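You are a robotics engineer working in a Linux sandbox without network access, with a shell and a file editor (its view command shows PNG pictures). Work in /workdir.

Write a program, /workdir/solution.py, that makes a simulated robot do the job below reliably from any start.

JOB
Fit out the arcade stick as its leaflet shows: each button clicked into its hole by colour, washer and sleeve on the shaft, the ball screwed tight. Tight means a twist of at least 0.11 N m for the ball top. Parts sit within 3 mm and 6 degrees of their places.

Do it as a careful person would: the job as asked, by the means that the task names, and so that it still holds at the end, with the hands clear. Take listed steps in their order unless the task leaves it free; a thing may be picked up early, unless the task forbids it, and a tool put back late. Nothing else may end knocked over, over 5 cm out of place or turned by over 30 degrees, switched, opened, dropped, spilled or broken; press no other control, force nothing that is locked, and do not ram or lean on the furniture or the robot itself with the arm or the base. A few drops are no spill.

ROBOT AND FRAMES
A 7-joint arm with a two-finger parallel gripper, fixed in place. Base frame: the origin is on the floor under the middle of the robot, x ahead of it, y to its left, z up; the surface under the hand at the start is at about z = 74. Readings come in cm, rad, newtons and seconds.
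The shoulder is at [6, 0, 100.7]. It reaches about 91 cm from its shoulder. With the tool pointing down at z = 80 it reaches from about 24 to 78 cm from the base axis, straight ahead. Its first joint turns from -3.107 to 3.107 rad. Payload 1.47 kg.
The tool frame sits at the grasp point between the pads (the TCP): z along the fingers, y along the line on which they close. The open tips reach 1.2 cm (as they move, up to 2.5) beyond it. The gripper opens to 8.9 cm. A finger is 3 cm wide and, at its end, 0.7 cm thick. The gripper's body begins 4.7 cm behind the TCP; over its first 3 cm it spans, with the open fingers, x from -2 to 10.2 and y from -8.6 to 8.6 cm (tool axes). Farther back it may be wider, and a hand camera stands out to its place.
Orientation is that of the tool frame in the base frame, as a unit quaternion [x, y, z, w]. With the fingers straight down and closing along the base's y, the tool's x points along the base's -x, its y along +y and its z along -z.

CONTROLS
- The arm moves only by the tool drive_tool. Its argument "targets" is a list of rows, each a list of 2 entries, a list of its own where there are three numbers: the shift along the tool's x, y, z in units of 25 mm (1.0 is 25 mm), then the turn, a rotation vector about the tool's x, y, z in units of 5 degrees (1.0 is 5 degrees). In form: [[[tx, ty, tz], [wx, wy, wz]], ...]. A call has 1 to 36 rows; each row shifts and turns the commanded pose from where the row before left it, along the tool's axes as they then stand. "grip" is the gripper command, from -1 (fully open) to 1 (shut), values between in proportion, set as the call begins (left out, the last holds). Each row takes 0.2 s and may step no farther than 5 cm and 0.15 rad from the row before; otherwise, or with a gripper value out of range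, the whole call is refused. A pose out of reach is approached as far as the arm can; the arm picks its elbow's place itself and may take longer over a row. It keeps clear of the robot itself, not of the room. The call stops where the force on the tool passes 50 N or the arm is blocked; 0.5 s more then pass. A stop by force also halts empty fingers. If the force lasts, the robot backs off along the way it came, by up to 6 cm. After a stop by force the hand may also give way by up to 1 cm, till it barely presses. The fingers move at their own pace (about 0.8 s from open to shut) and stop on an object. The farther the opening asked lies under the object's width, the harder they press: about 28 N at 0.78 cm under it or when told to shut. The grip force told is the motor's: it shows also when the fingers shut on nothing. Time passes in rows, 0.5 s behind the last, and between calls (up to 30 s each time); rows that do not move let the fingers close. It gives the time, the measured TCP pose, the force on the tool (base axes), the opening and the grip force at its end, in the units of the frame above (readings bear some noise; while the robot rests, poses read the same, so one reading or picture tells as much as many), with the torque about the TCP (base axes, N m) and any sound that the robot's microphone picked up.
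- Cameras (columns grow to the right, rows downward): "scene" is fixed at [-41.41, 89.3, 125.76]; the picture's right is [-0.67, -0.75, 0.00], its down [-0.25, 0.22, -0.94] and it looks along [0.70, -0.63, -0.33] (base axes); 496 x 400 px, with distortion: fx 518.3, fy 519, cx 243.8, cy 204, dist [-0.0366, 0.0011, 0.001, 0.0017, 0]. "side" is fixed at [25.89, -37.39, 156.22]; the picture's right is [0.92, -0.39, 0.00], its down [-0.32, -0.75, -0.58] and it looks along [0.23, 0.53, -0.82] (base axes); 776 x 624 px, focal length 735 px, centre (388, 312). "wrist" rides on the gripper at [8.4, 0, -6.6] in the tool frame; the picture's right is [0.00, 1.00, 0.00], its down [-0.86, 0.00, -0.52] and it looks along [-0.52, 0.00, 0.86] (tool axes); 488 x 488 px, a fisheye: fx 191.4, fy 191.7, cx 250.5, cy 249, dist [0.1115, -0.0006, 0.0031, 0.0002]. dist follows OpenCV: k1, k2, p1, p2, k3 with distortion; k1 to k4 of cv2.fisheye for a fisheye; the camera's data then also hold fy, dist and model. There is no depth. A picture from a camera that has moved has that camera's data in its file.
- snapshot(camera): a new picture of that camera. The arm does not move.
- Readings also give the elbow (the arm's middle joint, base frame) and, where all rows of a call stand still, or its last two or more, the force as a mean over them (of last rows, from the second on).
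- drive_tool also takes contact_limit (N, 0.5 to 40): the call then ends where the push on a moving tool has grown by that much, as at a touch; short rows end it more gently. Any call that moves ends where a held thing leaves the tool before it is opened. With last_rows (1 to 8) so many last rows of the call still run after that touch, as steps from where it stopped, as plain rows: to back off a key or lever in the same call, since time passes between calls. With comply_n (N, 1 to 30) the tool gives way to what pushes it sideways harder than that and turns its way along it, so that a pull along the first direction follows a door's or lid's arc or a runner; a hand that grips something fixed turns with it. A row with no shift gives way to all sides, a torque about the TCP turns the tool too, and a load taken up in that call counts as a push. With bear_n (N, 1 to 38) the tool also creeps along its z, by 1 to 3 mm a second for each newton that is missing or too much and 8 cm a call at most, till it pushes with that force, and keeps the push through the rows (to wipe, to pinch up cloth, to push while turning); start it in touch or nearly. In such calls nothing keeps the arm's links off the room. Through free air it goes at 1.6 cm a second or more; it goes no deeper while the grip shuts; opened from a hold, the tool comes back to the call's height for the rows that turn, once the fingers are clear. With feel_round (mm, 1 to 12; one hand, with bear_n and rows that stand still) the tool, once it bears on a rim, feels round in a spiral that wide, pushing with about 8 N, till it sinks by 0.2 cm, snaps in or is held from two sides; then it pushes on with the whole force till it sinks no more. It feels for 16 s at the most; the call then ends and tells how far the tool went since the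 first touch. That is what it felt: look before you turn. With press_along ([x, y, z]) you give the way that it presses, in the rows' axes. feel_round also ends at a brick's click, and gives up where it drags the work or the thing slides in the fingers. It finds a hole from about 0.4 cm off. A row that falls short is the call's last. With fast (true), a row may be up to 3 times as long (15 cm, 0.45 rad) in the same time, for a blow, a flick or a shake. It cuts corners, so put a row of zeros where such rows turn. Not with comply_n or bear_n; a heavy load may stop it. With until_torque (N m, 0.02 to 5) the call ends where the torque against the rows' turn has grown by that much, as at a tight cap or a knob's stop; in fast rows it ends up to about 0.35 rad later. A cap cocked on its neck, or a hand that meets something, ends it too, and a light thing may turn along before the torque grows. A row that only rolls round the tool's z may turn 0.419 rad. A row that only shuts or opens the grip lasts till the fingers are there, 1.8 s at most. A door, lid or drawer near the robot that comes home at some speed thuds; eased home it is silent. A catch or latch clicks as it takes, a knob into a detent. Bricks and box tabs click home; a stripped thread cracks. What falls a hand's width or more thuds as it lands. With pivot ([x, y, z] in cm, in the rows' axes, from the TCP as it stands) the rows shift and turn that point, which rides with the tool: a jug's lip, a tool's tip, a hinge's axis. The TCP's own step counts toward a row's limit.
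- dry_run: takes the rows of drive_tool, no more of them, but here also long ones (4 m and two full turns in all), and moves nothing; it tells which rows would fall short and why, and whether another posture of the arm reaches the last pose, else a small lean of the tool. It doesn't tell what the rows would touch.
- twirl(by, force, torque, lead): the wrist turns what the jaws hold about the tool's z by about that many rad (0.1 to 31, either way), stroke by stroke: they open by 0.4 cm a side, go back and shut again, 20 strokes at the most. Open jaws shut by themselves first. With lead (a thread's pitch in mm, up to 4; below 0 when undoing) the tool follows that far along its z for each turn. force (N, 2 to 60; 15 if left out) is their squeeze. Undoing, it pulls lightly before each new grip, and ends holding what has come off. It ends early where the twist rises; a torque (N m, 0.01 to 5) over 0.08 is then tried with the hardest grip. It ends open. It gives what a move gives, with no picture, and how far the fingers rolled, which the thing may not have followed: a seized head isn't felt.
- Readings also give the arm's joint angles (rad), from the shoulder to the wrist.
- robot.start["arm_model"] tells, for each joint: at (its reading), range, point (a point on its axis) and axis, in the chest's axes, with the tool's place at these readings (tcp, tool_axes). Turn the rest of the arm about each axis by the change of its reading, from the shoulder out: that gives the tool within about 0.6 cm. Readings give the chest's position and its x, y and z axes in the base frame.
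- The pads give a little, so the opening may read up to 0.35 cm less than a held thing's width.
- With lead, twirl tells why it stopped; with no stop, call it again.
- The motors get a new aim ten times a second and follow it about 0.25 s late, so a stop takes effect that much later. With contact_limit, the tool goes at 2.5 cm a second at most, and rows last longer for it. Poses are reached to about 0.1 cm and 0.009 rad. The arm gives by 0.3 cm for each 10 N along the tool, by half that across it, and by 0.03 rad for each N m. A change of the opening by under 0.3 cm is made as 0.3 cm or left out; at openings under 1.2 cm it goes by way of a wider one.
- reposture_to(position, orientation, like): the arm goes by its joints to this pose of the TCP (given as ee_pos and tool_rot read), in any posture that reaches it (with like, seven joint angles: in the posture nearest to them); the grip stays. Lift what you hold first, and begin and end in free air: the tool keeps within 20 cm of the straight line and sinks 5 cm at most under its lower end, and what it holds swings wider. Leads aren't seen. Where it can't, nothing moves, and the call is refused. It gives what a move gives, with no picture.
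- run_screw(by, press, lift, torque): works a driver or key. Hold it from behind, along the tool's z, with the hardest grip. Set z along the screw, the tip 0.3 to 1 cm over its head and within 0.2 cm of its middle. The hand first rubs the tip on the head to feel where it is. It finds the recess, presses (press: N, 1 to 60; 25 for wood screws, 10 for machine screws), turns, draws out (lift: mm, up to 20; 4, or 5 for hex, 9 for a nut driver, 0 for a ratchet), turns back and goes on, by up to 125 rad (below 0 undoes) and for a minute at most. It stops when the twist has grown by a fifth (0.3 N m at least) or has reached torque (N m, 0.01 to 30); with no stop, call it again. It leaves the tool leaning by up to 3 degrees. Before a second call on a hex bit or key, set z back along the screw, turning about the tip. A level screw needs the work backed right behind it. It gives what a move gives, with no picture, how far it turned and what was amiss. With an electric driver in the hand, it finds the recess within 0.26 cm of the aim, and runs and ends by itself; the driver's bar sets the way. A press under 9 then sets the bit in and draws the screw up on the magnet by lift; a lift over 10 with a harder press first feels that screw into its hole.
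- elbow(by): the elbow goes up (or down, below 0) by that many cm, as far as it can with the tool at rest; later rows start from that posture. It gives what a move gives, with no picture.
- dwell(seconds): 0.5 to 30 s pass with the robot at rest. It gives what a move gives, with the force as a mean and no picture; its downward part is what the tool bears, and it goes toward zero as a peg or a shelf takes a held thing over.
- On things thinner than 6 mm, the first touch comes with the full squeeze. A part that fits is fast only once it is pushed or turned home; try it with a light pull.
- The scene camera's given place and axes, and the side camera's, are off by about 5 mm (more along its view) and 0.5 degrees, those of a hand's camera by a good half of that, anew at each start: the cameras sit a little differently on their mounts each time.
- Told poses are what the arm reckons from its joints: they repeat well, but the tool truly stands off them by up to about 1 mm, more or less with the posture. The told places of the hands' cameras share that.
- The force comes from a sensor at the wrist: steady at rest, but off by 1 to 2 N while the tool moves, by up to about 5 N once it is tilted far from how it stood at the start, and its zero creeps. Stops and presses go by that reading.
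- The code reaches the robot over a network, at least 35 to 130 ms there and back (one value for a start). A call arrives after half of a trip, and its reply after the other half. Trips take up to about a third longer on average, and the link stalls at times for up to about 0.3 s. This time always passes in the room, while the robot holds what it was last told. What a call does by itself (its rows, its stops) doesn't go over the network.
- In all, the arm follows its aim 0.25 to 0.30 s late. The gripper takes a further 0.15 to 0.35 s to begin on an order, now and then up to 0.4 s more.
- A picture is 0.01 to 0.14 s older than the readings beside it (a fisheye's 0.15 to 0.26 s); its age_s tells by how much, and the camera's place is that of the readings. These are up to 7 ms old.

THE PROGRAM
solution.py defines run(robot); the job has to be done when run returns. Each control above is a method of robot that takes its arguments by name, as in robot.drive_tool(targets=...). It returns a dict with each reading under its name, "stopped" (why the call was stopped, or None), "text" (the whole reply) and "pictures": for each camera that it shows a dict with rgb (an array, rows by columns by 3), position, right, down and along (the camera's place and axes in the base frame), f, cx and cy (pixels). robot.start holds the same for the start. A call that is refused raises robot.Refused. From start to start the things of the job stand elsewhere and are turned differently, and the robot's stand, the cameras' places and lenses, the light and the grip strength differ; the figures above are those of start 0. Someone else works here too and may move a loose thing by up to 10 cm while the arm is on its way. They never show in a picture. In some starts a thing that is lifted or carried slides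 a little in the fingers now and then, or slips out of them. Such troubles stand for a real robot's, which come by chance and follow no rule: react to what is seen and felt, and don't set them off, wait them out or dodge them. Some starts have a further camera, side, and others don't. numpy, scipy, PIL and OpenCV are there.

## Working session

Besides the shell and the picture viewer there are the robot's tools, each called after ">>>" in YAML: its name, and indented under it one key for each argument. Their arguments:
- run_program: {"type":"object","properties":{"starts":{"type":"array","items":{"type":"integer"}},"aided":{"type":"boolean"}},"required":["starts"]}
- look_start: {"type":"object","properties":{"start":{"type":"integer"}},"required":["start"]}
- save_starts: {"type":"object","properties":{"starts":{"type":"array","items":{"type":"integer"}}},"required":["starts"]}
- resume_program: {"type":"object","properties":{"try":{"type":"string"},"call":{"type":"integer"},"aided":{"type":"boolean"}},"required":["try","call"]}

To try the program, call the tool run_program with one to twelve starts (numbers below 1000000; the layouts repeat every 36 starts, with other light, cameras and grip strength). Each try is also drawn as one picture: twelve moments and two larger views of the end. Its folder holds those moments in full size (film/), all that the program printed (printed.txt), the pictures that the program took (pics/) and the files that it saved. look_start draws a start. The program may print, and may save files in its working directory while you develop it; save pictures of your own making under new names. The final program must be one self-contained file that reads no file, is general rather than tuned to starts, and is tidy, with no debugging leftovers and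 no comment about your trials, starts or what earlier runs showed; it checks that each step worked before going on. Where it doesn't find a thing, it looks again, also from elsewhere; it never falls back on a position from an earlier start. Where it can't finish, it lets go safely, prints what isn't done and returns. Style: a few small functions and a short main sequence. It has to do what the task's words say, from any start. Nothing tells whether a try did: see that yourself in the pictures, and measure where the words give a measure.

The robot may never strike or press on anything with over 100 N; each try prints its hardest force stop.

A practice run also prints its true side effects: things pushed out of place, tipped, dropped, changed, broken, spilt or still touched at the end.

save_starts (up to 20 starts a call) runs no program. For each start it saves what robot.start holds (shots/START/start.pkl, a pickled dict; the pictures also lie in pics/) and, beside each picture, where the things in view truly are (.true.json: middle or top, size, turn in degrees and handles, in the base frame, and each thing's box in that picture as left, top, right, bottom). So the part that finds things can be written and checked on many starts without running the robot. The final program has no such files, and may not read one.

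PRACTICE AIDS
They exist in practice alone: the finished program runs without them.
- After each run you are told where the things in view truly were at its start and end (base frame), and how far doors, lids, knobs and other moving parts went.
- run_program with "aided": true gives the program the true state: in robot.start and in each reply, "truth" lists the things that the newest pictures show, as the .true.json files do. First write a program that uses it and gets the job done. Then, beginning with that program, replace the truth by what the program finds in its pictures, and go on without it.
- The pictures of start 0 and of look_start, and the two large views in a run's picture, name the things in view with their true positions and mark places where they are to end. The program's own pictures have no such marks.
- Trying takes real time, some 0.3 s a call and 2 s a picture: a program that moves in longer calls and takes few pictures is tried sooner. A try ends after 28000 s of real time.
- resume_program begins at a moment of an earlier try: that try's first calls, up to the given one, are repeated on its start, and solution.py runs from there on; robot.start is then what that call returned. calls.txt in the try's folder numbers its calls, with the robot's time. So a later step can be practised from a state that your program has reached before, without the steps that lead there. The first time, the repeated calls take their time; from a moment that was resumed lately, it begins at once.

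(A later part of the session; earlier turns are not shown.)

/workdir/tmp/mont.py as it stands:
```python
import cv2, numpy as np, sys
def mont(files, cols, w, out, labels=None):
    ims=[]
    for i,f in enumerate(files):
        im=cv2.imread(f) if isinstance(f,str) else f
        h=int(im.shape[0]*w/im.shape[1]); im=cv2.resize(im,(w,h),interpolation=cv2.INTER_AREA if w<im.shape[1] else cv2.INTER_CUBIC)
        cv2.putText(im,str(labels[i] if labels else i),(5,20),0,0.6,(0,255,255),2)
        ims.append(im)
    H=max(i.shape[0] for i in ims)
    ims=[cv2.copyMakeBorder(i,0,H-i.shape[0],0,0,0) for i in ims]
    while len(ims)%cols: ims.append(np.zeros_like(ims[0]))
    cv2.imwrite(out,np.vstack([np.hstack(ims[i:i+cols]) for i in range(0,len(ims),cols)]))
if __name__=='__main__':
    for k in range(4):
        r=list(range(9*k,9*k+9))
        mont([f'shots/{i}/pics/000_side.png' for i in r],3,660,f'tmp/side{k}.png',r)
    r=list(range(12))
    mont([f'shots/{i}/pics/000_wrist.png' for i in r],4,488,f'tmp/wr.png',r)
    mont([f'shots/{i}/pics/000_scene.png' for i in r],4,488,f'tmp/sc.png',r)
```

View /workdir/tmp/a.png

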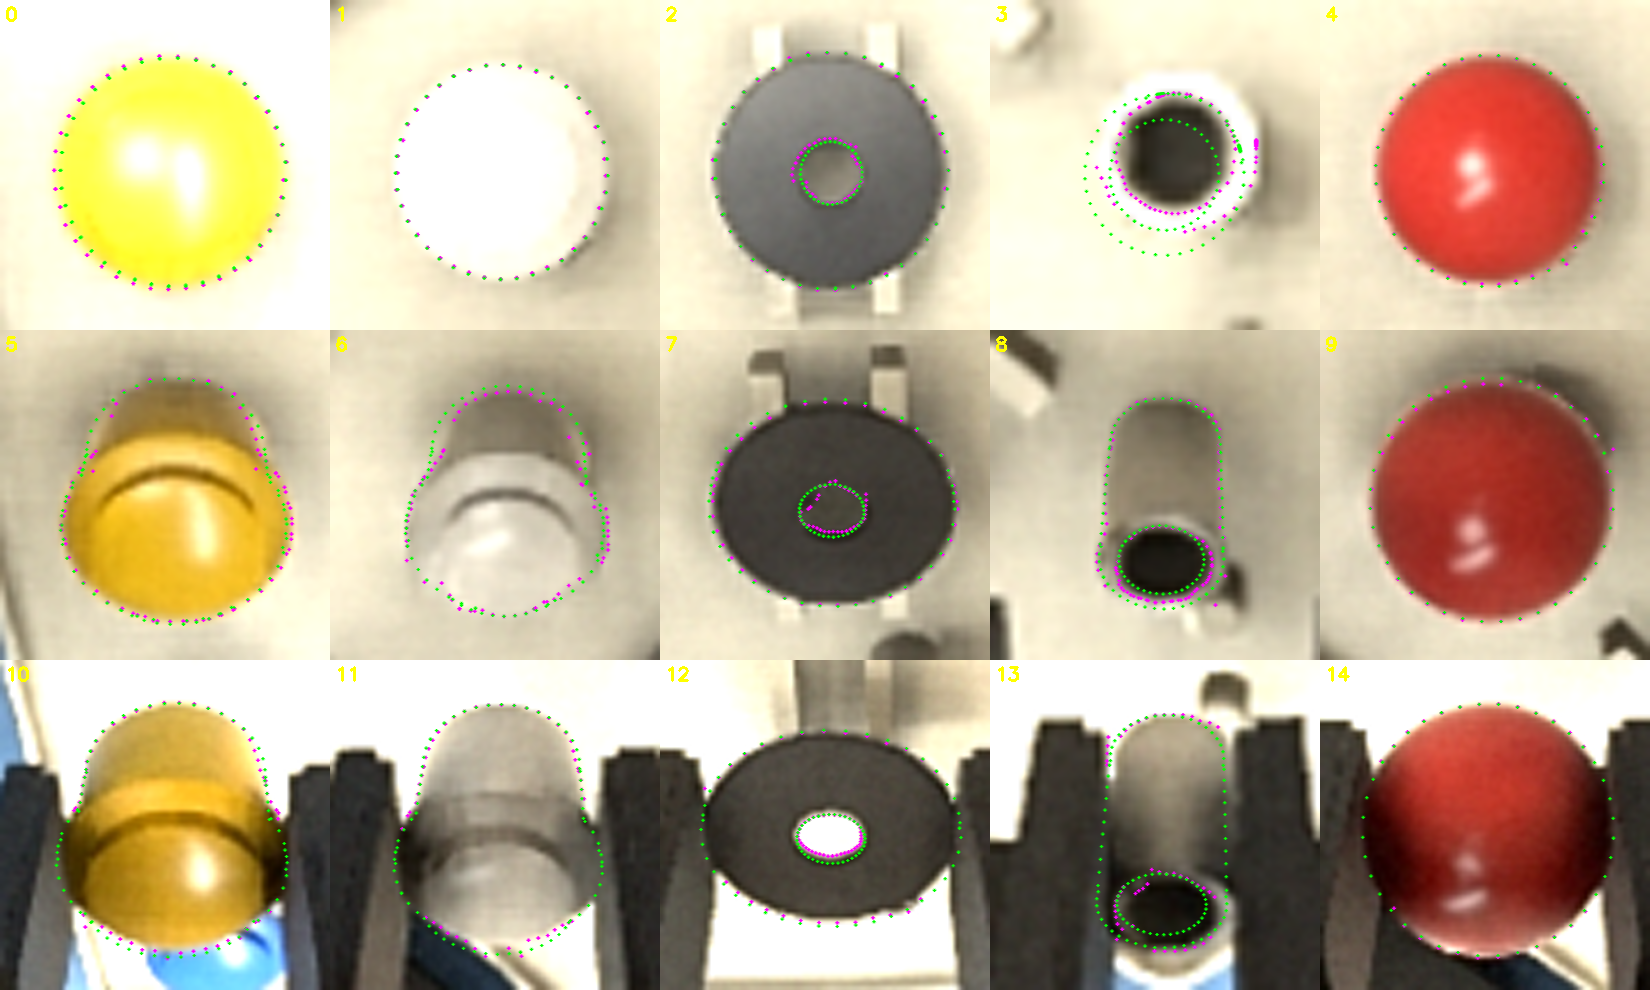

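```bash
cd /workdir && ls -la . dev tmp runs | head -150 && cat dev/p1.py
```

```text
.:
total 60
drwxr-xr-x  8 agent agent  4096 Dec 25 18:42 .
drwxr-xr-x 22 root  root   4096 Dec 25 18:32 ..
drwxr-xr-x  2 agent agent  4096 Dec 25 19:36 dev
drwxr-xr-x  2 agent agent  4096 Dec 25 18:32 pics
drwxr-xr-x  9 agent agent  4096 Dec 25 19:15 runs
drwxr-xr-x 38 agent agent  4096 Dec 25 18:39 shots
-rw-r--r--  1 agent agent 26804 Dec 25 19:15 solution.py
drwxr-xr-x  3 agent agent  4096 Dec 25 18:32 start0
drwxr-xr-x  2 agent agent  4096 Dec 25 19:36 tmp

dev:
total 88
drwxr-xr-x 2 agent agent  4096 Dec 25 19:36 .
drwxr-xr-x 8 agent agent  4096 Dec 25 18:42 ..
-rw-r--r-- 1 agent agent  2167 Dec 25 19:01 base.py
-rw-r--r-- 1 agent agent 17471 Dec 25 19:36 cur.py
-rw-r--r-- 1 agent agent  1454 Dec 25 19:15 dbg.py
-rw-r--r-- 1 agent agent  1176 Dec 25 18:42 e1.py
-rw-r--r-- 1 agent agent  1394 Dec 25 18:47 e2.py
-rw-r--r-- 1 agent agent  2045 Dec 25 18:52 e3.py
-rw-r--r-- 1 agent agent  1973 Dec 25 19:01 e4.py
-rw-r--r-- 1 agent agent 14047 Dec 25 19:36 p1.py
-rw-r--r-- 1 agent agent  3424 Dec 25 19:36 p2.py
-rw-r--r-- 1 agent agent 11323 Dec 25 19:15 p2a.py
-rw-r--r-- 1 agent agent  2253 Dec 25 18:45 vis0.py

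runs:
total 36
drwxr-xr-x 9 agent agent 4096 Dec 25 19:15 .
drwxr-xr-x 8 agent agent 4096 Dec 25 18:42 ..
drwxr-xr-x 4 agent agent 4096 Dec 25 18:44 003_start0
drwxr-xr-x 4 agent agent 4096 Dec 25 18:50 004_start0
drwxr-xr-x 4 agent agent 4096 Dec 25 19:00 005_start0
drwxr-xr-x 4 agent agent 4096 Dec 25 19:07 006_start0
drwxr-xr-x 4 agent agent 4096 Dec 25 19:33 007_start1
drwxr-xr-x 4 agent agent 4096 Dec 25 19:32 007_start13
drwxr-xr-x 4 agent agent 4096 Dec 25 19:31 007_start2

tmp:
total 26844
drwxr-xr-x 2 agent agent    4096 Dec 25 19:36 .
drwxr-xr-x 8 agent agent    4096 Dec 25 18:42 ..
-rw-r--r-- 1 agent agent 1529343 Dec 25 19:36 a.png
-rw-r--r-- 1 agent agent     228 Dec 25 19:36 best1.pkl
-rw-r--r-- 1 agent agent     228 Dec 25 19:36 best13.pkl
-rw-r--r-- 1 agent agent     228 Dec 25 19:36 best2.pkl
-rw-r--r-- 1 agent agent    1352 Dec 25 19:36 lib.py
-rw-r--r-- 1 agent agent    1002 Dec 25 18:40 mont.py
-rw-r--r-- 1 agent agent 3353995 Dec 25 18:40 sc.png
-rw-r--r-- 1 agent agent 4664224 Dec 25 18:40 side0.png
-rw-r--r-- 1 agent agent 4581987 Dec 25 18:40 side1.png
-rw-r--r-- 1 agent agent 4780024 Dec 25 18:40 side2.png
-rw-r--r-- 1 agent agent 4606407 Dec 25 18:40 side3.png
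-rw-r--r-- 1 agent agent     907 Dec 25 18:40 sum.py
-rw-r--r-- 1 agent agent     739 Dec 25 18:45 t1.py
-rw-r--r-- 1 agent agent    2876 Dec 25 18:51 t2.py
-rw-r--r-- 1 agent agent    1739 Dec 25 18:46 t3.py
-rw-r--r-- 1 agent agent     674 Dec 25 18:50 t3b.py
-rw-r--r-- 1 agent agent     896 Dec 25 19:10 t4.py
-rw-r--r-- 1 agent agent     599 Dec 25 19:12 t5.py
-rw-r--r-- 1 agent agent    1579 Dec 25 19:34 t6.py
-rw-r--r-- 1 agent agent     416 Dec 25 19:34 t7.py
-rw-r--r-- 1 agent agent    1045 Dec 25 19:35 t8.py
-rw-r--r-- 1 agent agent    1835 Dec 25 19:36 t9.py
-rw-r--r-- 1 agent agent 3879638 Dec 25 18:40 wr.png
-rw-r--r-- 1 agent agent     424 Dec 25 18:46 x0.npy
-rw-r--r-- 1 agent agent     424 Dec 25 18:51 x1.npy
"""Fit out the arcade stick: nine buttons, dust washer, shaft sleeve and ball top.

Lengths are in cm, angles in rad. Everything is found with the wrist camera, whose
mounting error is first measured on the hole pattern of the case.
"""
import itertools
from dataclasses import dataclass

import cv2
import numpy as np
from scipy.ndimage import gaussian_filter1d, map_coordinates, maximum_filter
from scipy.optimize import least_squares
from scipy.spatial.transform import Rotation

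UP = np.array([0.0, 0.0, 1.0])

# The robot: shoulder, and the camera's place in the tool frame.
SHOULDER = np.array([6.0, 0.0, 100.7])
CAMERA = np.array([8.4, 0.0, -6.6])
FULL_OPENING = 8.9
TABLE_GUESS = 74.0

# The case: x runs from the lever to the buttons, y towards the START button.
CASE_HALF = np.array([15.0, 10.0])
CASE_HEIGHT = 5.8
SHAFT, SHAFT_HEIGHT = (-9.2, -0.4), 3.6
BIG_HOLES = [(-0.8, 1.0), (3.0, 2.4), (6.8, 2.4), (10.6, 1.8),
             (-0.8, -3.0), (3.0, -1.6), (6.8, -1.6), (10.6, -2.2)]
START_HOLE = (-1.8, 7.2)
LEAFLET_COLOURS = ["red", "yellow", "green", "blue", "blue", "green", "red", "yellow"]


class Failed(Exception):
    """A step could not be done."""


# ---------------------------------------------------------------- geometry

def unit(v):
    return v / np.maximum(np.linalg.norm(v, axis=-1, keepdims=True), 1e-9)


def wrap(angle):
    return (angle + np.pi) % (2 * np.pi) - np.pi


def heading(angle):
    return np.stack([np.cos(angle), np.sin(angle), 0 * angle], -1)


def bearing(p):
    """Direction of a point as seen from the shoulder."""
    return np.arctan2(p[1] - SHOULDER[1], p[0] - SHOULDER[0])


def tool_axes(yaw, tilt=0.0):
    """Fingers down with the camera on the side `yaw`; a positive tilt raises the camera."""
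    upright = np.column_stack([heading(yaw), heading(yaw - np.pi / 2), -UP])
    return upright @ Rotation.from_rotvec([0, tilt, 0]).as_matrix()


def tip_reach(opening):
    """How far the finger tips stand beyond the TCP."""
    return np.interp(opening, [0, 1.4, 3.3, 4.5, 6.0, 8.9], [2.47, 2.53, 2.5, 2.37, 2.14, 1.27])


def reachable(p, yaw, tilt=0.0):
    """True if the arm gets there unstretched and with its last joint clear of the stops."""
    along = tool_axes(yaw, tilt)[:, 2]
    flange = p - 24.7 * along - SHOULDER
    stretch = np.hypot(flange @ along, np.linalg.norm(np.cross(flange, along)) - 7.6)
    return 17 < stretch < 63.8 and abs(wrap(yaw - bearing(p))) < 2.6


def ring(centre, radius, count=40):
    """Points and tangents of a level circle."""
    angles = np.linspace(0, 2 * np.pi, count, endpoint=False)
    return centre + radius * heading(angles), heading(angles + np.pi / 2)


def box_corners(xs, ys, zs):
    return np.array(list(itertools.product(xs, ys, zs)), float)


def join(pieces):
    return tuple(np.concatenate(column) for column in zip(*pieces))


# ---------------------------------------------------------------- the arm

class Arm:
    """Keeps the last readings and moves the tool in base coordinates."""

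    def __init__(self, robot):
        self.robot = robot
        self.mount = np.zeros(6)
        self.heard = ""
        self.read(robot.start)

    def read(self, reply):
        self.p = np.array(reply["ee_pos"], float)
        self.axes = Rotation.from_quat(reply["tool_rot"]).as_matrix()
        self.yaw = np.arctan2(self.axes[0, 1], -self.axes[1, 1])
        self.tilt = np.arctan2(self.axes[:, 2] @ heading(self.yaw), -self.axes[2, 2])
        self.opening = reply["opening"]
        self.stopped = reply["stopped"]
        self.heard += str(reply.get("heard") or "")
        self.reply = reply
        return not self.stopped

    def drive(self, rows, **options):
        return self.read(self.robot.drive_tool(targets=rows, **options))

    def rest(self, rows=1, **options):
        return self.drive([[[0, 0, 0], [0, 0, 0]]] * rows, **options)

    def grip(self, opening):
        self.rest(grip=float(np.clip(1 - 2 * opening / FULL_OPENING, -1, 1)))

    def move(self, p, yaw=None, tilt=None, step=3.0, **options):
        """Go straight to a pose, turning the way that the last joint allows. False if stopped."""
        yaw = self.yaw if yaw is None else yaw
        tilt = self.tilt if tilt is None else tilt
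        turn = (wrap(yaw - bearing(p)) - wrap(self.yaw - bearing(self.p))
                + wrap(bearing(p) - bearing(self.p)))
        swing = np.hypot(turn, tilt - self.tilt)
        count = int(max(np.linalg.norm(p - self.p) / step, swing / 0.12)) + 1
        rows, axes = [], self.axes
        for share in np.arange(1, count + 1) / count:
            goal = tool_axes(self.yaw + share * turn, self.tilt + share * (tilt - self.tilt))
            shift = (p - self.p) @ axes / count / 2.5
            spin = Rotation.from_matrix(axes.T @ goal).as_rotvec(degrees=True) / 5
            rows.append([shift.tolist(), spin.tolist()])
            axes = goal
        return all(self.drive(rows[i:i + 36], **options) for i in range(0, count, 36))

    def look(self):
        picture = self.robot.snapshot(camera="wrist")["pictures"]["wrist"]
        return View(picture, self)


# ---------------------------------------------------------------- pictures

class View:
    """A picture of the wrist camera, with the camera's pose and the hand masked out."""

    def __init__(self, picture, arm):
        self.rgb = picture["rgb"].astype(np.float32)
        self.focal = np.array([picture["f"], picture["fy"]])
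        self.centre = np.array([picture["cx"], picture["cy"]])
        self.lens = np.r_[np.array(picture["dist"])[::-1], 1]
        self.told_eye = np.array(picture["position"], float)
        self.told_axes = Rotation.from_matrix(
            np.array([picture[key] for key in ("right", "down", "along")])).as_matrix()
        self.tool, self.tool_axes = arm.p, arm.axes
        self.remount(arm.mount)
        self.clear = np.zeros(self.rgb.shape[:2], np.uint8)
        cv2.circle(self.clear, self.centre.astype(int).tolist(), len(self.clear) // 2 - 10, 1, -1)
        half, tip = arm.opening / 2, tip_reach(arm.opening)
        for side in (-1, 1):
            self.hide(box_corners((-1.6, 1.6), side * (half + np.array([-0.1, 0.9])), (-2, tip + 0.1)))
            self.hide(box_corners((-1.6, 1.8), side * (half + np.array([0, 2.2])), (-4, tip - 2)))
            self.hide(box_corners((-1.6, 1.8), side * (half + np.array([0, 5])), (-6, tip - 4.5)))
        self.clear[int(self.project(self.tool + self.tool_axes @ [2.2, 0, -4.3])[1]):] = 0

    def remount(self, mount):
        """Correct the told pose by a shift and a turn in the camera's own axes."""
        self.eye = self.told_eye + mount[:3] @ self.told_axes
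        self.axes = Rotation.from_rotvec(mount[3:]).as_matrix() @ self.told_axes

    def hide(self, tool_points):
        pixels = self.project(self.tool + tool_points @ self.tool_axes.T)
        cv2.fillConvexPoly(self.clear, cv2.convexHull(pixels.astype(np.int32)), 0)

    def project(self, points):
        q = (points - self.eye) @ self.axes.T
        off_axis = np.maximum(np.hypot(q[..., 0], q[..., 1]), 1e-9)
        angle = np.arctan2(off_axis, q[..., 2])
        bent = angle * np.polyval(self.lens, angle ** 2)
        return q[..., :2] * (bent / off_axis)[..., None] * self.focal + self.centre

    def sample(self, pixels):
        return np.maximum(cv2.remap(self.rgb, pixels.astype(np.float32), None, cv2.INTER_CUBIC), 0)

    def shows(self, pixels):
        return map_coordinates(self.clear, [pixels[..., 1], pixels[..., 0]], order=0) > 0

    def edges(self, points, tangents, reach):
        """The strongest edge across each point: its pixel, normal and contrast (0 if hidden)."""
        pixels = self.project(points)
        normals = unit(self.project(points + 0.01 * tangents) - pixels)[:, ::-1] * [1, -1]
        offsets = np.arange(-reach - 2, reach + 2.01, 0.25)
        light = (self.sample(pixels[:, None] + normals[:, None] * offsets[:, None]) / 255) ** 2.2
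        slopes = np.linalg.norm(gaussian_filter1d(light, 2.5, axis=1, order=1), axis=2)
        slopes *= 1.8 / (light.mean((1, 2))[:, None] + 0.005)
        best = slopes[:, 8:-8].argmax(1) + 8
        before, peak, after = (slopes[np.arange(len(best)), best + i] for i in (-1, 0, 1))
        fine = np.clip((before - after) / np.minimum(before - 2 * peak + after, -1e-9) / 2, -1, 1)
        found = pixels + normals * (offsets[best] + fine / 4)[:, None]
        return found, normals, peak * (peak >= np.maximum(before, after)) * self.shows(pixels)


class Plan:
    """A view redrawn on a level plane, to search it for outlines of known size."""

    def __init__(self, view, centre, half, cell):
        steps = np.arange(-half, half, cell)
        self.cell = cell
        self.points = centre + np.stack([*np.meshgrid(steps, steps), np.zeros((len(steps),) * 2)], -1)
        pixels = view.project(self.points)
        self.log = np.log(view.sample(pixels) + 12)
        gy, gx = np.gradient(cv2.GaussianBlur(self.log, None, 0.8), cell, axis=(0, 1))
        slope = gx + 1j * gy
        self.field = (slope ** 2).sum(2) / ((abs(slope) ** 2).sum(2) + 0.3 ** 2) * view.shows(pixels)

    def match(self, points, tangents):
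        """For every cell, how well the edges run along this outline (at most 1)."""
        cells = np.round(points[:, :2] / self.cell).astype(int)
        size = abs(cells).max()
        kernel = np.zeros((2 * size + 1,) * 2, complex)
        np.add.at(kernel, tuple((cells + size).T[::-1]), -(tangents[:, 0] + 1j * tangents[:, 1]) ** 2)
        return sum(cv2.filter2D(part(self.field).astype(np.float32), -1, part(kernel) / len(cells),
                                borderType=cv2.BORDER_CONSTANT) for part in (np.real, np.imag))

    def peaks(self, score, least, count):
        """The best local maxima of a score map, as index pairs."""
        rows, columns = np.nonzero((score == maximum_filter(score, int(2 / self.cell))) & (score > least))
        order = np.argsort(-score[rows, columns])[:count]
        return list(zip(rows[order], columns[order]))


def fit_edges(views, outline, place, start, spread, reaches=(3, 2, 1.5)):
    """Adjust parameters until a model's edges lie on those of the pictures.

    outline(x, view) gives the model's points and tangents, place(x, view, points) puts them
    into the room. Returns the parameters and, per view, the share of points on an edge.
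    """
    x = start = np.array(start, float)
    for reach in reaches:
        marks = []
        for view in views:
            points, tangents = outline(x, view)
            placed = place(x, view, points)
            found, normals, contrast = view.edges(placed, place(x, view, points + tangents) - placed, reach)
            marks.append((view, points, found, normals, np.clip(contrast / 0.06 - 0.25, 0, 1),
                          view.shows(view.project(placed))))

        def gaps(x):
            return [np.sum((view.project(place(x, view, points)) - found) * normals, 1)
                    for view, points, found, normals, _, _ in marks]

        def residuals(x):
            softened = [mark[4] * np.sign(gap) * np.sqrt(np.log1p((gap / (0.25 * reach)) ** 2))
                        for mark, gap in zip(marks, gaps(x))]
            return np.concatenate(softened + [(x - start) / spread])

        x = least_squares(residuals, x, x_scale=spread, max_nfev=15).x
    shares = [np.sum((mark[4] > 0.2) & (abs(gap) < 0.8)) / max(mark[5].sum(), 0.4 * len(gap), 1)
              for mark, gap in zip(marks, gaps(x))]
    return x, np.array(shares)


# ---------------------------------------------------------------- the case

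class Case:
    """The case's pose (x, y, panel height, yaw) and the round edges that show on its panel."""

    def __init__(self):
        self.pose = np.array([0, 0, TABLE_GUESS + CASE_HEIGHT, 0])
        self.circles = {hole: (1.53, 0.0) for hole in BIG_HOLES}
        self.circles.update({START_HOLE: (1.22, 0.0), SHAFT: (1.11, 0.0)})

    @property
    def table(self):
        return self.pose[2] - CASE_HEIGHT

    def at(self, spot, height=0.0):
        return self.place(self.pose, None, np.array([*spot, height]))

    def local(self, points):
        return (points - self.pose[:3]) @ Rotation.from_rotvec(self.pose[3] * UP).as_matrix()

    @staticmethod
    def place(pose, view, points):
        return pose[:3] + points @ Rotation.from_rotvec(pose[3] * UP).as_matrix().T

    def outline(self, pose, view):
        return join(ring(np.array([*spot, height]), radius)
                    for spot, (radius, height) in self.circles.items())

    def search(self, view):
        """Look for the pattern of the eight big holes anywhere in a view."""
        plan = Plan(view, np.r_[view.tool[:2], self.pose[2]], 45, 0.15)
        score = np.max([plan.match(*ring(0, radius)) for radius in (1.4, 1.52, 1.64)], 0)
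        spots = np.array([complex(*plan.points[cell][:2]) for cell in plan.peaks(score, 0.4, 40)])
        holes = np.array([complex(*hole) for hole in BIG_HOLES])
        best, pose = 6.0, None
        for (a, b), (i, j) in itertools.product(itertools.permutations(spots, 2), ((0, 3), (4, 7), (1, 7))):
            turn = (b - a) / (holes[j] - holes[i])
            if abs(abs(turn) - 1) < 0.12:
                expected = a + (holes - holes[i]) * turn
                votes = np.exp(-(abs(expected[:, None] - spots).min(1) / 0.5) ** 2).sum()
                if votes > best:
                    middle = expected.mean() - holes.mean() * turn / abs(turn)
                    best, pose = votes, [middle.real, middle.imag, self.pose[2], np.angle(turn)]
        if pose is not None:
            self.pose = np.array(pose)
        return pose is not None

    def track(self, view):
        """Refine the pose in a view. False if the case isn't where it was."""
        pose, shares = fit_edges([view], self.outline, self.place, self.pose, np.array([1, 1, 0.003, 0.1]))
        if shares[0] > 0.55:
            self.pose = np.r_[pose[:2], self.pose[2], pose[3]]
        return shares[0] > 0.55
```

```bash
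cd /workdir && cat dev/p2.py && cat dev/p2a.py && cat dev/dbg.py && cat tmp/lib.py && nproc && free -g
```

```text
# ---------------------------------------------------------------- the parts

@dataclass(frozen=True)
class Kind:
    """A round part. Heights count along its axis from where the fingers take it."""
    name: str
    discs: tuple  # (radius, from, to) of the cylinders that make it up
    rims: tuple   # (radius, height) of edges that show inside its outline
    overlap: float  # how far the finger tips reach past the grip

    @property
    def width(self):
        return 2 * self.discs[0][0]

    @property
    def bottom(self):
        return min(low for _, low, _ in self.discs)

    def outline(self, eye):
        """Points and tangents of the edges seen from `eye`, all in the part's own frame."""
        if self is BALL:
            radius, distance = self.width / 2, np.linalg.norm(eye)
            facing = Rotation.align_vectors([eye], [UP])[0]
            circle = ring(UP * radius ** 2 / distance, radius * np.sqrt(1 - (radius / distance) ** 2))
            return tuple(facing.apply(vectors) for vectors in circle)
        pieces = []
        for radius, low, high in self.discs:
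            pieces += [ring(low * UP, radius), ring(high * UP, radius)]
            spread = np.arccos(min(radius / np.hypot(*eye[:2]), 1))
            heights = np.arange(low + 0.2, high - 0.1, 0.2)[:, None] * UP
            for side in np.arctan2(eye[1], eye[0]) + np.array([-spread, spread]):
                pieces.append((radius * heading(side) + heights, 0 * heights + UP))
        outer = sum(len(points) for points, _ in pieces)
        points, tangents = join(pieces + [ring(height * UP, radius) for radius, height in self.rims])
        steps = np.arange(-4, 4, 0.08)
        probes = points[:, None] + unit(eye - points)[:, None] * steps[:, None]
        radii, heights = np.hypot(probes[..., 0], probes[..., 1]), probes[..., 2]
        solid = np.any([(radii < radius - 0.02) & (heights > low + 0.01) & (heights < high - 0.01)
                        for radius, low, high in self.discs], 0)
        solid[outer:, steps < 0.1] = False
        seen = ~solid.any(1)
        return points[seen], tangents[seen]


BUTTON = Kind("button", ((1.65, -0.05, 0.08), (1.45, -2.05, -0.04), (1.25, 0.06, 0.62)), (), 0.5)
WHITE = Kind("white button", ((1.35, -0.05, 0.08), (1.15, -2.05, -0.04), (0.98, 0.06, 0.62)), (), 0.5)
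WASHER = Kind("washer", ((1.9, -0.1, 0.1),), ((0.5, 0.05),), 0.4)
SLEEVE = Kind("sleeve", ((0.7, -1.2, 1.2),), ((0.48, 1.2),), 0.2)
BALL = Kind("ball", ((1.75, -1.45, 1.75),), (), 0.8)


@dataclass
class Part:
    kind: Kind
    centre: np.ndarray
    axis: np.ndarray
    score: float = 0.0

    def fitted(self, views, spread, frame=np.eye(3), reaches=(3, 2, 1.5)):
        """The part as it best fits the views; `spread` bounds its shifts and turns in `frame`."""
        own = Rotation.align_vectors([self.axis], [UP])[0].as_matrix()

        def pose(x):
            return self.centre + frame @ x[:3], Rotation.from_rotvec(frame @ x[3:]).as_matrix() @ own

        def outline(x, view):
            centre, axes = pose(x)
            return self.kind.outline((view.eye - centre) @ axes)

        def place(x, view, points):
            centre, axes = pose(x)
            return centre + points @ axes.T

        x, shares = fit_edges(views, outline, place, np.zeros(6), np.array(spread), reaches)
        centre, axes = pose(x)
        return Part(self.kind, centre, axes[:, 2], shares.mean())

@dataclass(frozen=True)
class Kind:
    name: str
    discs: tuple
    below: float

    @property
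    def width(self): return 2 * max(d[0] for d in self.discs)
    @property
    def bottom(self): return min(d[1] for d in self.discs)
    @property
    def top(self): return max(d[2] for d in self.discs)

BIG = ((1.65, -0.1, 0.1), (1.45, -2.1, -0.1), (1.25, 0.1, 0.8))
KINDS = {c: Kind(c + " arcade button", BIG, 0.5) for c in ("red", "yellow", "green", "blue")}
WHITE = Kind("small white button", ((1.35, -0.1, 0.1), (1.15, -2.1, -0.1), (1.0, 0.1, 0.8)), 0.5)
WASHER = Kind("dust washer", ((1.9, -0.1, 0.1),), 0.4)
SLEEVE = Kind("shaft sleeve", ((0.7, -1.2, 1.2),), 0.2)
BALL = Kind("ball top", ((1.75, -1.45, 1.75),), 0.8)

def hand_points(opening):
    half, tip = opening / 2, tip_reach(opening)
    blocks = [((-2.3, 2.3), (-5, 5), (-9, -4.5)), ((-4, 4), (-5.5, 5.5), (-28, -11)),
              ((-6, -3), (-2.5, 2.5), (-13, -8)), ((7, 11), (-1.6, 1.6), (-10, -5.5))]
    for side in (-1, 1):
        blocks += [((-1.5, 1.5), side * (half + np.array([0, 0.7])), (tip - 2, tip)),
                   ((-1.5, 1.5), side * (half + np.array([0, 1.8])), (tip - 5, tip - 2.2)),
                   ((-1, 1), side * (half + np.array([0, 4.2])), (-7, tip - 6))]
    return np.vstack([box_corners(*(np.linspace(*span, 5) for span in block)) for block in blocks])

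def travel(arm, case, p, yaw, tilt=0.0, hang=0.0):
    sink = max(-(hand_points(arm.opening) @ tool_axes(0.0, t)[2]).min() for t in (arm.tilt, tilt))
    level = case.pose[2] + SHAFT_HEIGHT + 1.2 + sink + hang
    if arm.p[2] < level - 0.3:
        arm.move(np.r_[arm.p[:2], level])
    arm.move(np.r_[p[:2], max(level, p[2])], yaw, tilt)
    if p[2] < level:
        return arm.move(p, yaw, tilt, step=1.0)

def find_case(arm, case):
    if case.search(arm.look()): return
    start = bearing(arm.p)
    arm.move(np.r_[arm.p[:2], max(arm.p[2], 105)])
    for direction in sorted(np.arange(-0.6, 1.9, 0.6), key=lambda d: abs(d - 0.6)):
        arm.move(np.r_[(SHOULDER + 50 * heading(direction))[:2], 105], direction, 0.0)
        if case.search(arm.look()): return
    raise Failed("case not found")

def calibrate(arm, case):
    middle = case.at((3, 0))
    side = np.sign(wrap(arm.yaw - bearing(arm.p))) or 1
    views = []
    for turn in side * np.array([2.4, 1.2, 0, -1.2, -2.4]):
        yaw = bearing(middle) + turn
        travel(arm, case, middle - 3 * heading(yaw) + 11 * UP, yaw)
        views.append(arm.look()); dbg(arm, 'calib')
    case.search(views[-1])
    spot = case.at((-4.5, -5))
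    arm.grip(0)
    travel(arm, case, spot + 4.5 * UP, arm.yaw)
    arm.move(spot + UP, step=0.2, contact_limit=3)
    case.pose[2] = arm.p[2] - tip_reach(0)
    arm.move(arm.p + 6 * UP)
    def place(x, view, points):
        view.remount(x[4:])
        return Case.place(x, view, points)
    rough = []
    for view in views:
        case.search(view); rough.append((view, case.pose.copy()))
    corners = np.array([[*h, 0] for h in BIG_HOLES])
    for view in views: view.remount(np.zeros(6))
    seen = []
    for view, pose in rough:
        pose, share = fit_edges([view], case.outline, Case.place, pose, np.array([1, 1, 2, 0.1]), (5, 3, 2))
        seen.append(view.project(Case.place(pose, view, corners)))
    x0 = np.r_[case.pose, np.zeros(6)]; spread = np.array([2, 2, 0.005, 0.1, 0.5, 0.5, 1, 0.01, 0.01, 0.01])
    x = least_squares(lambda x: np.r_[np.ravel([v.project(place(x, v, corners)) - s for v, s in zip(views, seen)]), (x - x0) / spread], x0, x_scale=spread).x
    x, shares = fit_edges(views, case.outline, place, x, spread)
    case.pose, arm.mount = x[:4], x[4:]
    print('calib', x.round(3), shares.round(2))

def truth_of(arm, name):
    return [t for t in arm.truth if t['name'] == name]

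def plan_grasp(arm, case, kind, centre, others, across=None):
    opening = kind.width + 1.4
    hand = hand_points(opening); best = None
    for tilt in (0, 0.2, 0.35, 0.5, 0.65):
        for yaw in bearing(centre) + np.arange(-2.4, 2.41, 0.15):
            if across is not None and abs(np.sin(yaw - across)) > 0.35: continue
            axes = tool_axes(yaw, tilt)
            hold = np.array([-min(0.7, 2 * tilt), 0, tip_reach(kind.width) - kind.below])
            p = centre - axes @ hold
            if not all(reachable(q, yaw, tilt) for q in (p, np.r_[(p - 4 * axes[:, 2])[:2], case.pose[2] + 9.5])): continue
            pts = p + hand @ axes.T
            q = abs(case.local(pts) + [0, 0, 2.5]) - [15, 10, 3.5]
            room = np.linalg.norm(np.maximum(q, 0), axis=1).min()
            for o in others: room = min(room, np.linalg.norm(pts - o, axis=1).min() - 2)
            cost = 6 * tilt - 3 * min(room, 1.2) + abs(abs(wrap(yaw - bearing(p))) - 1.7) * .5 + 0.1 * abs(wrap(yaw - arm.yaw))
            if best is None or cost < best[0]: best = (cost, p, yaw, tilt, hold, room)
    if best is None: raise Failed('unreachable')
    return best[1:]

def fetch(arm, case, kind):
    for attempt in range(4):
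        cands = [t for t in arm.known.values() if t['name'] == kind.name and not (abs(case.local(np.array(t['centre']))[:2]) < CASE_HALF).all()]
        if not cands: raise Failed('none ' + kind.name)
        t = cands[0]
        if t['tilt'] > 10: raise Failed('lying ' + str(t))
        centre = np.array(t['centre']) - UP * (kind.top + kind.bottom) / 2
        others = [np.array(o['centre']) for o in arm.known.values() if o is not t and 'size' in o and max(o['size']) < 5]
        p, yaw, tilt, hold, room = plan_grasp(arm, case, kind, centre, others, np.radians(t['yaw'] + 90) if kind is WASHER else None)
        axes = tool_axes(yaw, tilt)
        print(f'{kind.name}: rel yaw {wrap(yaw-bearing(p)):.2f} tilt {tilt} room {room:.1f} t={arm.reply["time_s"]}')
        arm.grip(kind.width + 1.4)
        above = np.r_[(centre - axes @ CAMERA)[:2], case.pose[2] + 8]
        travel(arm, case, above, yaw, tilt); arm.look(); dbg(arm, 'nadir', kind=kind.name, centre=t['centre'])
        travel(arm, case, p - 3.5 * axes[:, 2], yaw, tilt); arm.look(); dbg(arm, 'hover', kind=kind.name, centre=t['centre'])
        now = [o for o in arm.known.values() if o['name'] == kind.name and np.linalg.norm(np.subtract(o['centre'], t['centre'])) < .15]
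        if not now: print('  MOVED', t['centre'], [o['centre'] for o in arm.known.values() if o['name'] == kind.name]); continue
        arm.move(p - axes[:, 2], yaw, tilt, step=0.5, contact_limit=5) and arm.move(p, yaw, tilt, step=0.3, contact_limit=5)
        if arm.stopped: print('  stop on the way down', arm.p - p)
        arm.grip(kind.width - 1)
        hold = (centre - arm.p) @ arm.axes; hold[1] = 0
        if abs(arm.opening - kind.width) > .25: print('  bad grip', arm.opening); arm.grip(kind.width + 1.4); arm.look(); continue
        arm.move(arm.p + 1.5 * UP, step=0.5); arm.move(arm.p - 2.5 * axes[:, 2])
        arm.look(); dbg(arm, 'held', kind=kind.name, hold=hold)
        return hold, tilt
    raise Failed('fetch')

def held_truth(arm, kind, hold, tag):
    ts = [t for t in arm.known.values() if t['name'] == kind.name]
    t = min(ts, key=lambda t: np.linalg.norm(t['centre'] - arm.p))
    h = (np.array(t['centre']) - UP * (kind.top + kind.bottom) / 2 - arm.p) @ arm.axes
    if np.linalg.norm(h - hold) > .17 or t['tilt'] > 1: print('  SLID', tag, (h - hold).round(2), t, arm.opening, arm.heard)
    return h

def install(arm, case, kind, spot, entry, depth):
    for attempt in range(3):
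        hold, tilt = fetch(arm, case, kind)
        held_truth(arm, kind, hold, 'lift')
        target = case.at(spot, entry)
        yaw = min((y for y in bearing(target) + np.arange(-2.4, 2.41, .2) if reachable(target + 7 * UP - tool_axes(y, tilt) @ hold, y, tilt)),
                  key=lambda y: abs(wrap(y - bearing(target) - wrap(arm.yaw - bearing(arm.p)))))
        axes = tool_axes(yaw, tilt)
        def pose(h): return case.at(spot, entry + h - kind.bottom) - axes @ hold
        travel(arm, case, pose(1.5), yaw, tilt, 1.7)
        if arm.stopped: print('  travel stop', arm.stopped, arm.heard)
        view = arm.look(); dbg(arm, 'over', kind=kind.name, hold=hold, case=case.pose.copy(), circles=dict(case.circles))
        h = held_truth(arm, kind, hold, 'over')
        if abs(arm.opening - kind.width) > .3: print('  LOST', arm.heard); travel(arm, case, case.at((0, 0), 18), arm.yaw); arm.look(); dbg(arm, 'lost'); continue
        if np.linalg.norm(h - hold) > .17: hold = h * [1, 0, 1]
        old = case.pose.copy()
        if not case.track(view):
            print('  CASE MOVED?'); travel(arm, case, case.at((0, 0), 18), arm.yaw, tilt); v = arm.look(); print(case.search(v), case.track(v), case.pose - old)
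            travel(arm, case, pose(1.5), yaw, tilt, 1.7); case.track(arm.look())
        for h in (0.8, 0.3): arm.move(pose(h), yaw, tilt, step=0.3)
        for k in range(3):
            arm.move(pose(-depth), yaw, tilt, step=0.2, contact_limit=4)
            got = pose(0)[2] - arm.p[2]
            print(f'  case d {(case.pose-old).round(3)} depth {got:.2f} err {(arm.p-pose(0))[:2].round(2)}', (arm.stopped or '')[:60])
            if got > depth - .45: break
            arm.rest(3, bear_n=4, feel_round=2.5, press_along=(-UP @ arm.axes).tolist()); got = pose(0)[2] - arm.p[2]
            print(f'  felt: depth {got:.2f} err {(arm.p-pose(0))[:2].round(2)}', (arm.stopped or '')[:90])
            if got > depth - .45: break
        if abs(arm.opening - kind.width) > .3: print('  LOST late', arm.heard)
        return
    raise Failed('install')

def release(arm, kind):
    arm.grip(kind.width + 0.7); arm.move(arm.p + 3 * UP, step=1)

def run(robot):
    arm, case = DebugArm(robot), Case()
    try:
        find_case(arm, case); calibrate(arm, case); arm.grip(8.9)
        travel(arm, case, case.at((0, 0), 20), bearing(case.pose) - 2.4); arm.look(); dbg(arm, 'survey')
        for dx in (-1, 1):
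            travel(arm, case, np.r_[(SHOULDER + min(60, np.linalg.norm(case.at((dx * 24, 0))[:2] - SHOULDER[:2])) * heading(bearing(case.at((dx * 24, 0)))))[:2], case.pose[2] + 12], bearing(case.at((dx * 24, 0)))); arm.look(); dbg(arm, 'survey')
        for kind, spot in [(KINDS[c], h) for c, h in zip(LEAFLET_COLOURS, BIG_HOLES)] + [(WHITE, START_HOLE)]:
            install(arm, case, kind, spot, 0, 0.7); release(arm, kind)
            arm.grip(0); arm.heard = ''
            arm.move(case.at(spot, 4.2), arm.yaw, 0.0); arm.move(case.at(spot, 2), step=0.2, contact_limit=20); print('  press', arm.heard, round(arm.p[2] - case.pose[2] - 2.47, 2), arm.reply['wrist_force'])
            arm.move(arm.p + 3 * UP); case.circles[spot] = (kind.width / 2, 0.08)
        install(arm, case, WASHER, SHAFT, SHAFT_HEIGHT, 2.8); release(arm, WASHER); case.circles[SHAFT] = (1.9, 0.1)
        install(arm, case, SLEEVE, SHAFT, SHAFT_HEIGHT, 3.0); release(arm, SLEEVE)
        install(arm, case, BALL, SHAFT, SHAFT_HEIGHT, 0.5)
        for k in range(5):
            arm.read(robot.twirl(by=25, force=15, torque=.16, lead=1.0)); print('  twirl', round(arm.p[2] - case.pose[2], 2), arm.reply['fingers rolled'], arm.stopped, arm.heard)
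            if arm.stopped: break
        arm.move(arm.p + 8 * UP); arm.look(); dbg(arm, 'end')
    except Failed as e:
        print('FAILED', e)
    finally:
        pickle.dump(LOG, open('log.pkl', 'wb'))

import pickle
LOG = []
class DebugArm(Arm):
    known = {}
    def look(self):
        rep = self.robot.snapshot(camera="wrist"); self.pic = rep["pictures"]["wrist"]; self.truth = rep.get('truth') or []
        if not self.known: self.note(self.robot.start.get('truth') or [])
        self.note(self.truth)
        return View(self.pic, self)
    def note(self, truth):
        names = {}
        for t in truth:
            if 'centre' in t: names.setdefault(t['name'], []).append(t)
        for n, ts in names.items():
            olds = [k for k in self.known if k[0] == n]
            cap = 2 if 'arcade button' in n else 1
            for t in ts:
                near = [k for k in olds if np.linalg.norm(np.subtract(self.known[k]['centre'], t['centre'])) < .5]
                if near: self.known[near[0]] = t; olds.remove(near[0]); t['done'] = 1
            for t in ts:
                if t.get('done'): continue
                if len([k for k in self.known if k[0] == n]) < cap: self.known[(n, len(self.known))] = t
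                elif olds: k = min(olds, key=lambda k: (self.known[k]['centre'][2] < 77.5) or -1 if t['centre'][2] > 77.5 else np.linalg.norm(np.subtract(self.known[k]['centre'], t['centre']))); self.known[k] = t; olds.remove(k)
def dbg(arm, tag, **kw):
    LOG.append(dict(tag=tag, pic=arm.pic, p=arm.p.copy(), axes=arm.axes.copy(), opening=arm.opening, mount=arm.mount.copy(), truth=arm.truth, t=arm.reply['time_s'], **kw))
import sys; sys.path[:0]=['dev','tmp']
import pickle, json, time, glob, numpy as np, cv2
from mont import mont
np.set_printoptions(precision=3,suppress=True,linewidth=170)
class A: pass
def mk(View,l,mount=None):
    a=A(); a.p=l['p']; a.axes=l['axes']; a.opening=l['opening']; a.mount=l['mount'] if mount is None else mount
    return View(l['pic'],a)
def load(d): return pickle.load(open(f'runs/{d}/log.pkl','rb'))
def overlay(v,pts,tan,half=None,reach=2,scale=5,gain=1.3,size=None):
    px=v.project(pts); f,n,c=v.edges(pts,tan,reach)
    lo=np.maximum(px.min(0)-8,0).astype(int); hi=np.minimum(px.max(0)+8,487).astype(int)
    w=max(hi-lo); mid=(lo+hi)//2; lo=np.clip(mid-w//2,0,488-w); hi=lo+w
    if size: scale=size/w
    im=cv2.resize(np.clip(v.rgb[lo[1]:hi[1],lo[0]:hi[0],::-1]*gain,0,255).astype(np.uint8),None,fx=scale,fy=scale,interpolation=cv2.INTER_CUBIC)
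    for q,g,k in zip(px,f,c):
        if k>0.027: cv2.circle(im,tuple(((g-lo+.5)*scale*4).astype(int).tolist()),5,(255,0,255),-1,cv2.LINE_AA,2)
        cv2.circle(im,tuple(((q-lo+.5)*scale*4).astype(int).tolist()),4,(0,255,0),-1,cv2.LINE_AA,2)
    return im
def show(M,v,part,size=330,gain=1.4):
    own=M.Rotation.align_vectors([part.axis],[M.UP])[0].as_matrix(); p,t=part.kind.outline((v.eye-part.centre)@own)
    return overlay(v,part.centre+p@own.T,t@own.T,size=size,gain=gain)
2
               total        used        free      shared  buff/cache   available
Mem:               3           0           3           0           0           3
Swap:              0           0           0
```

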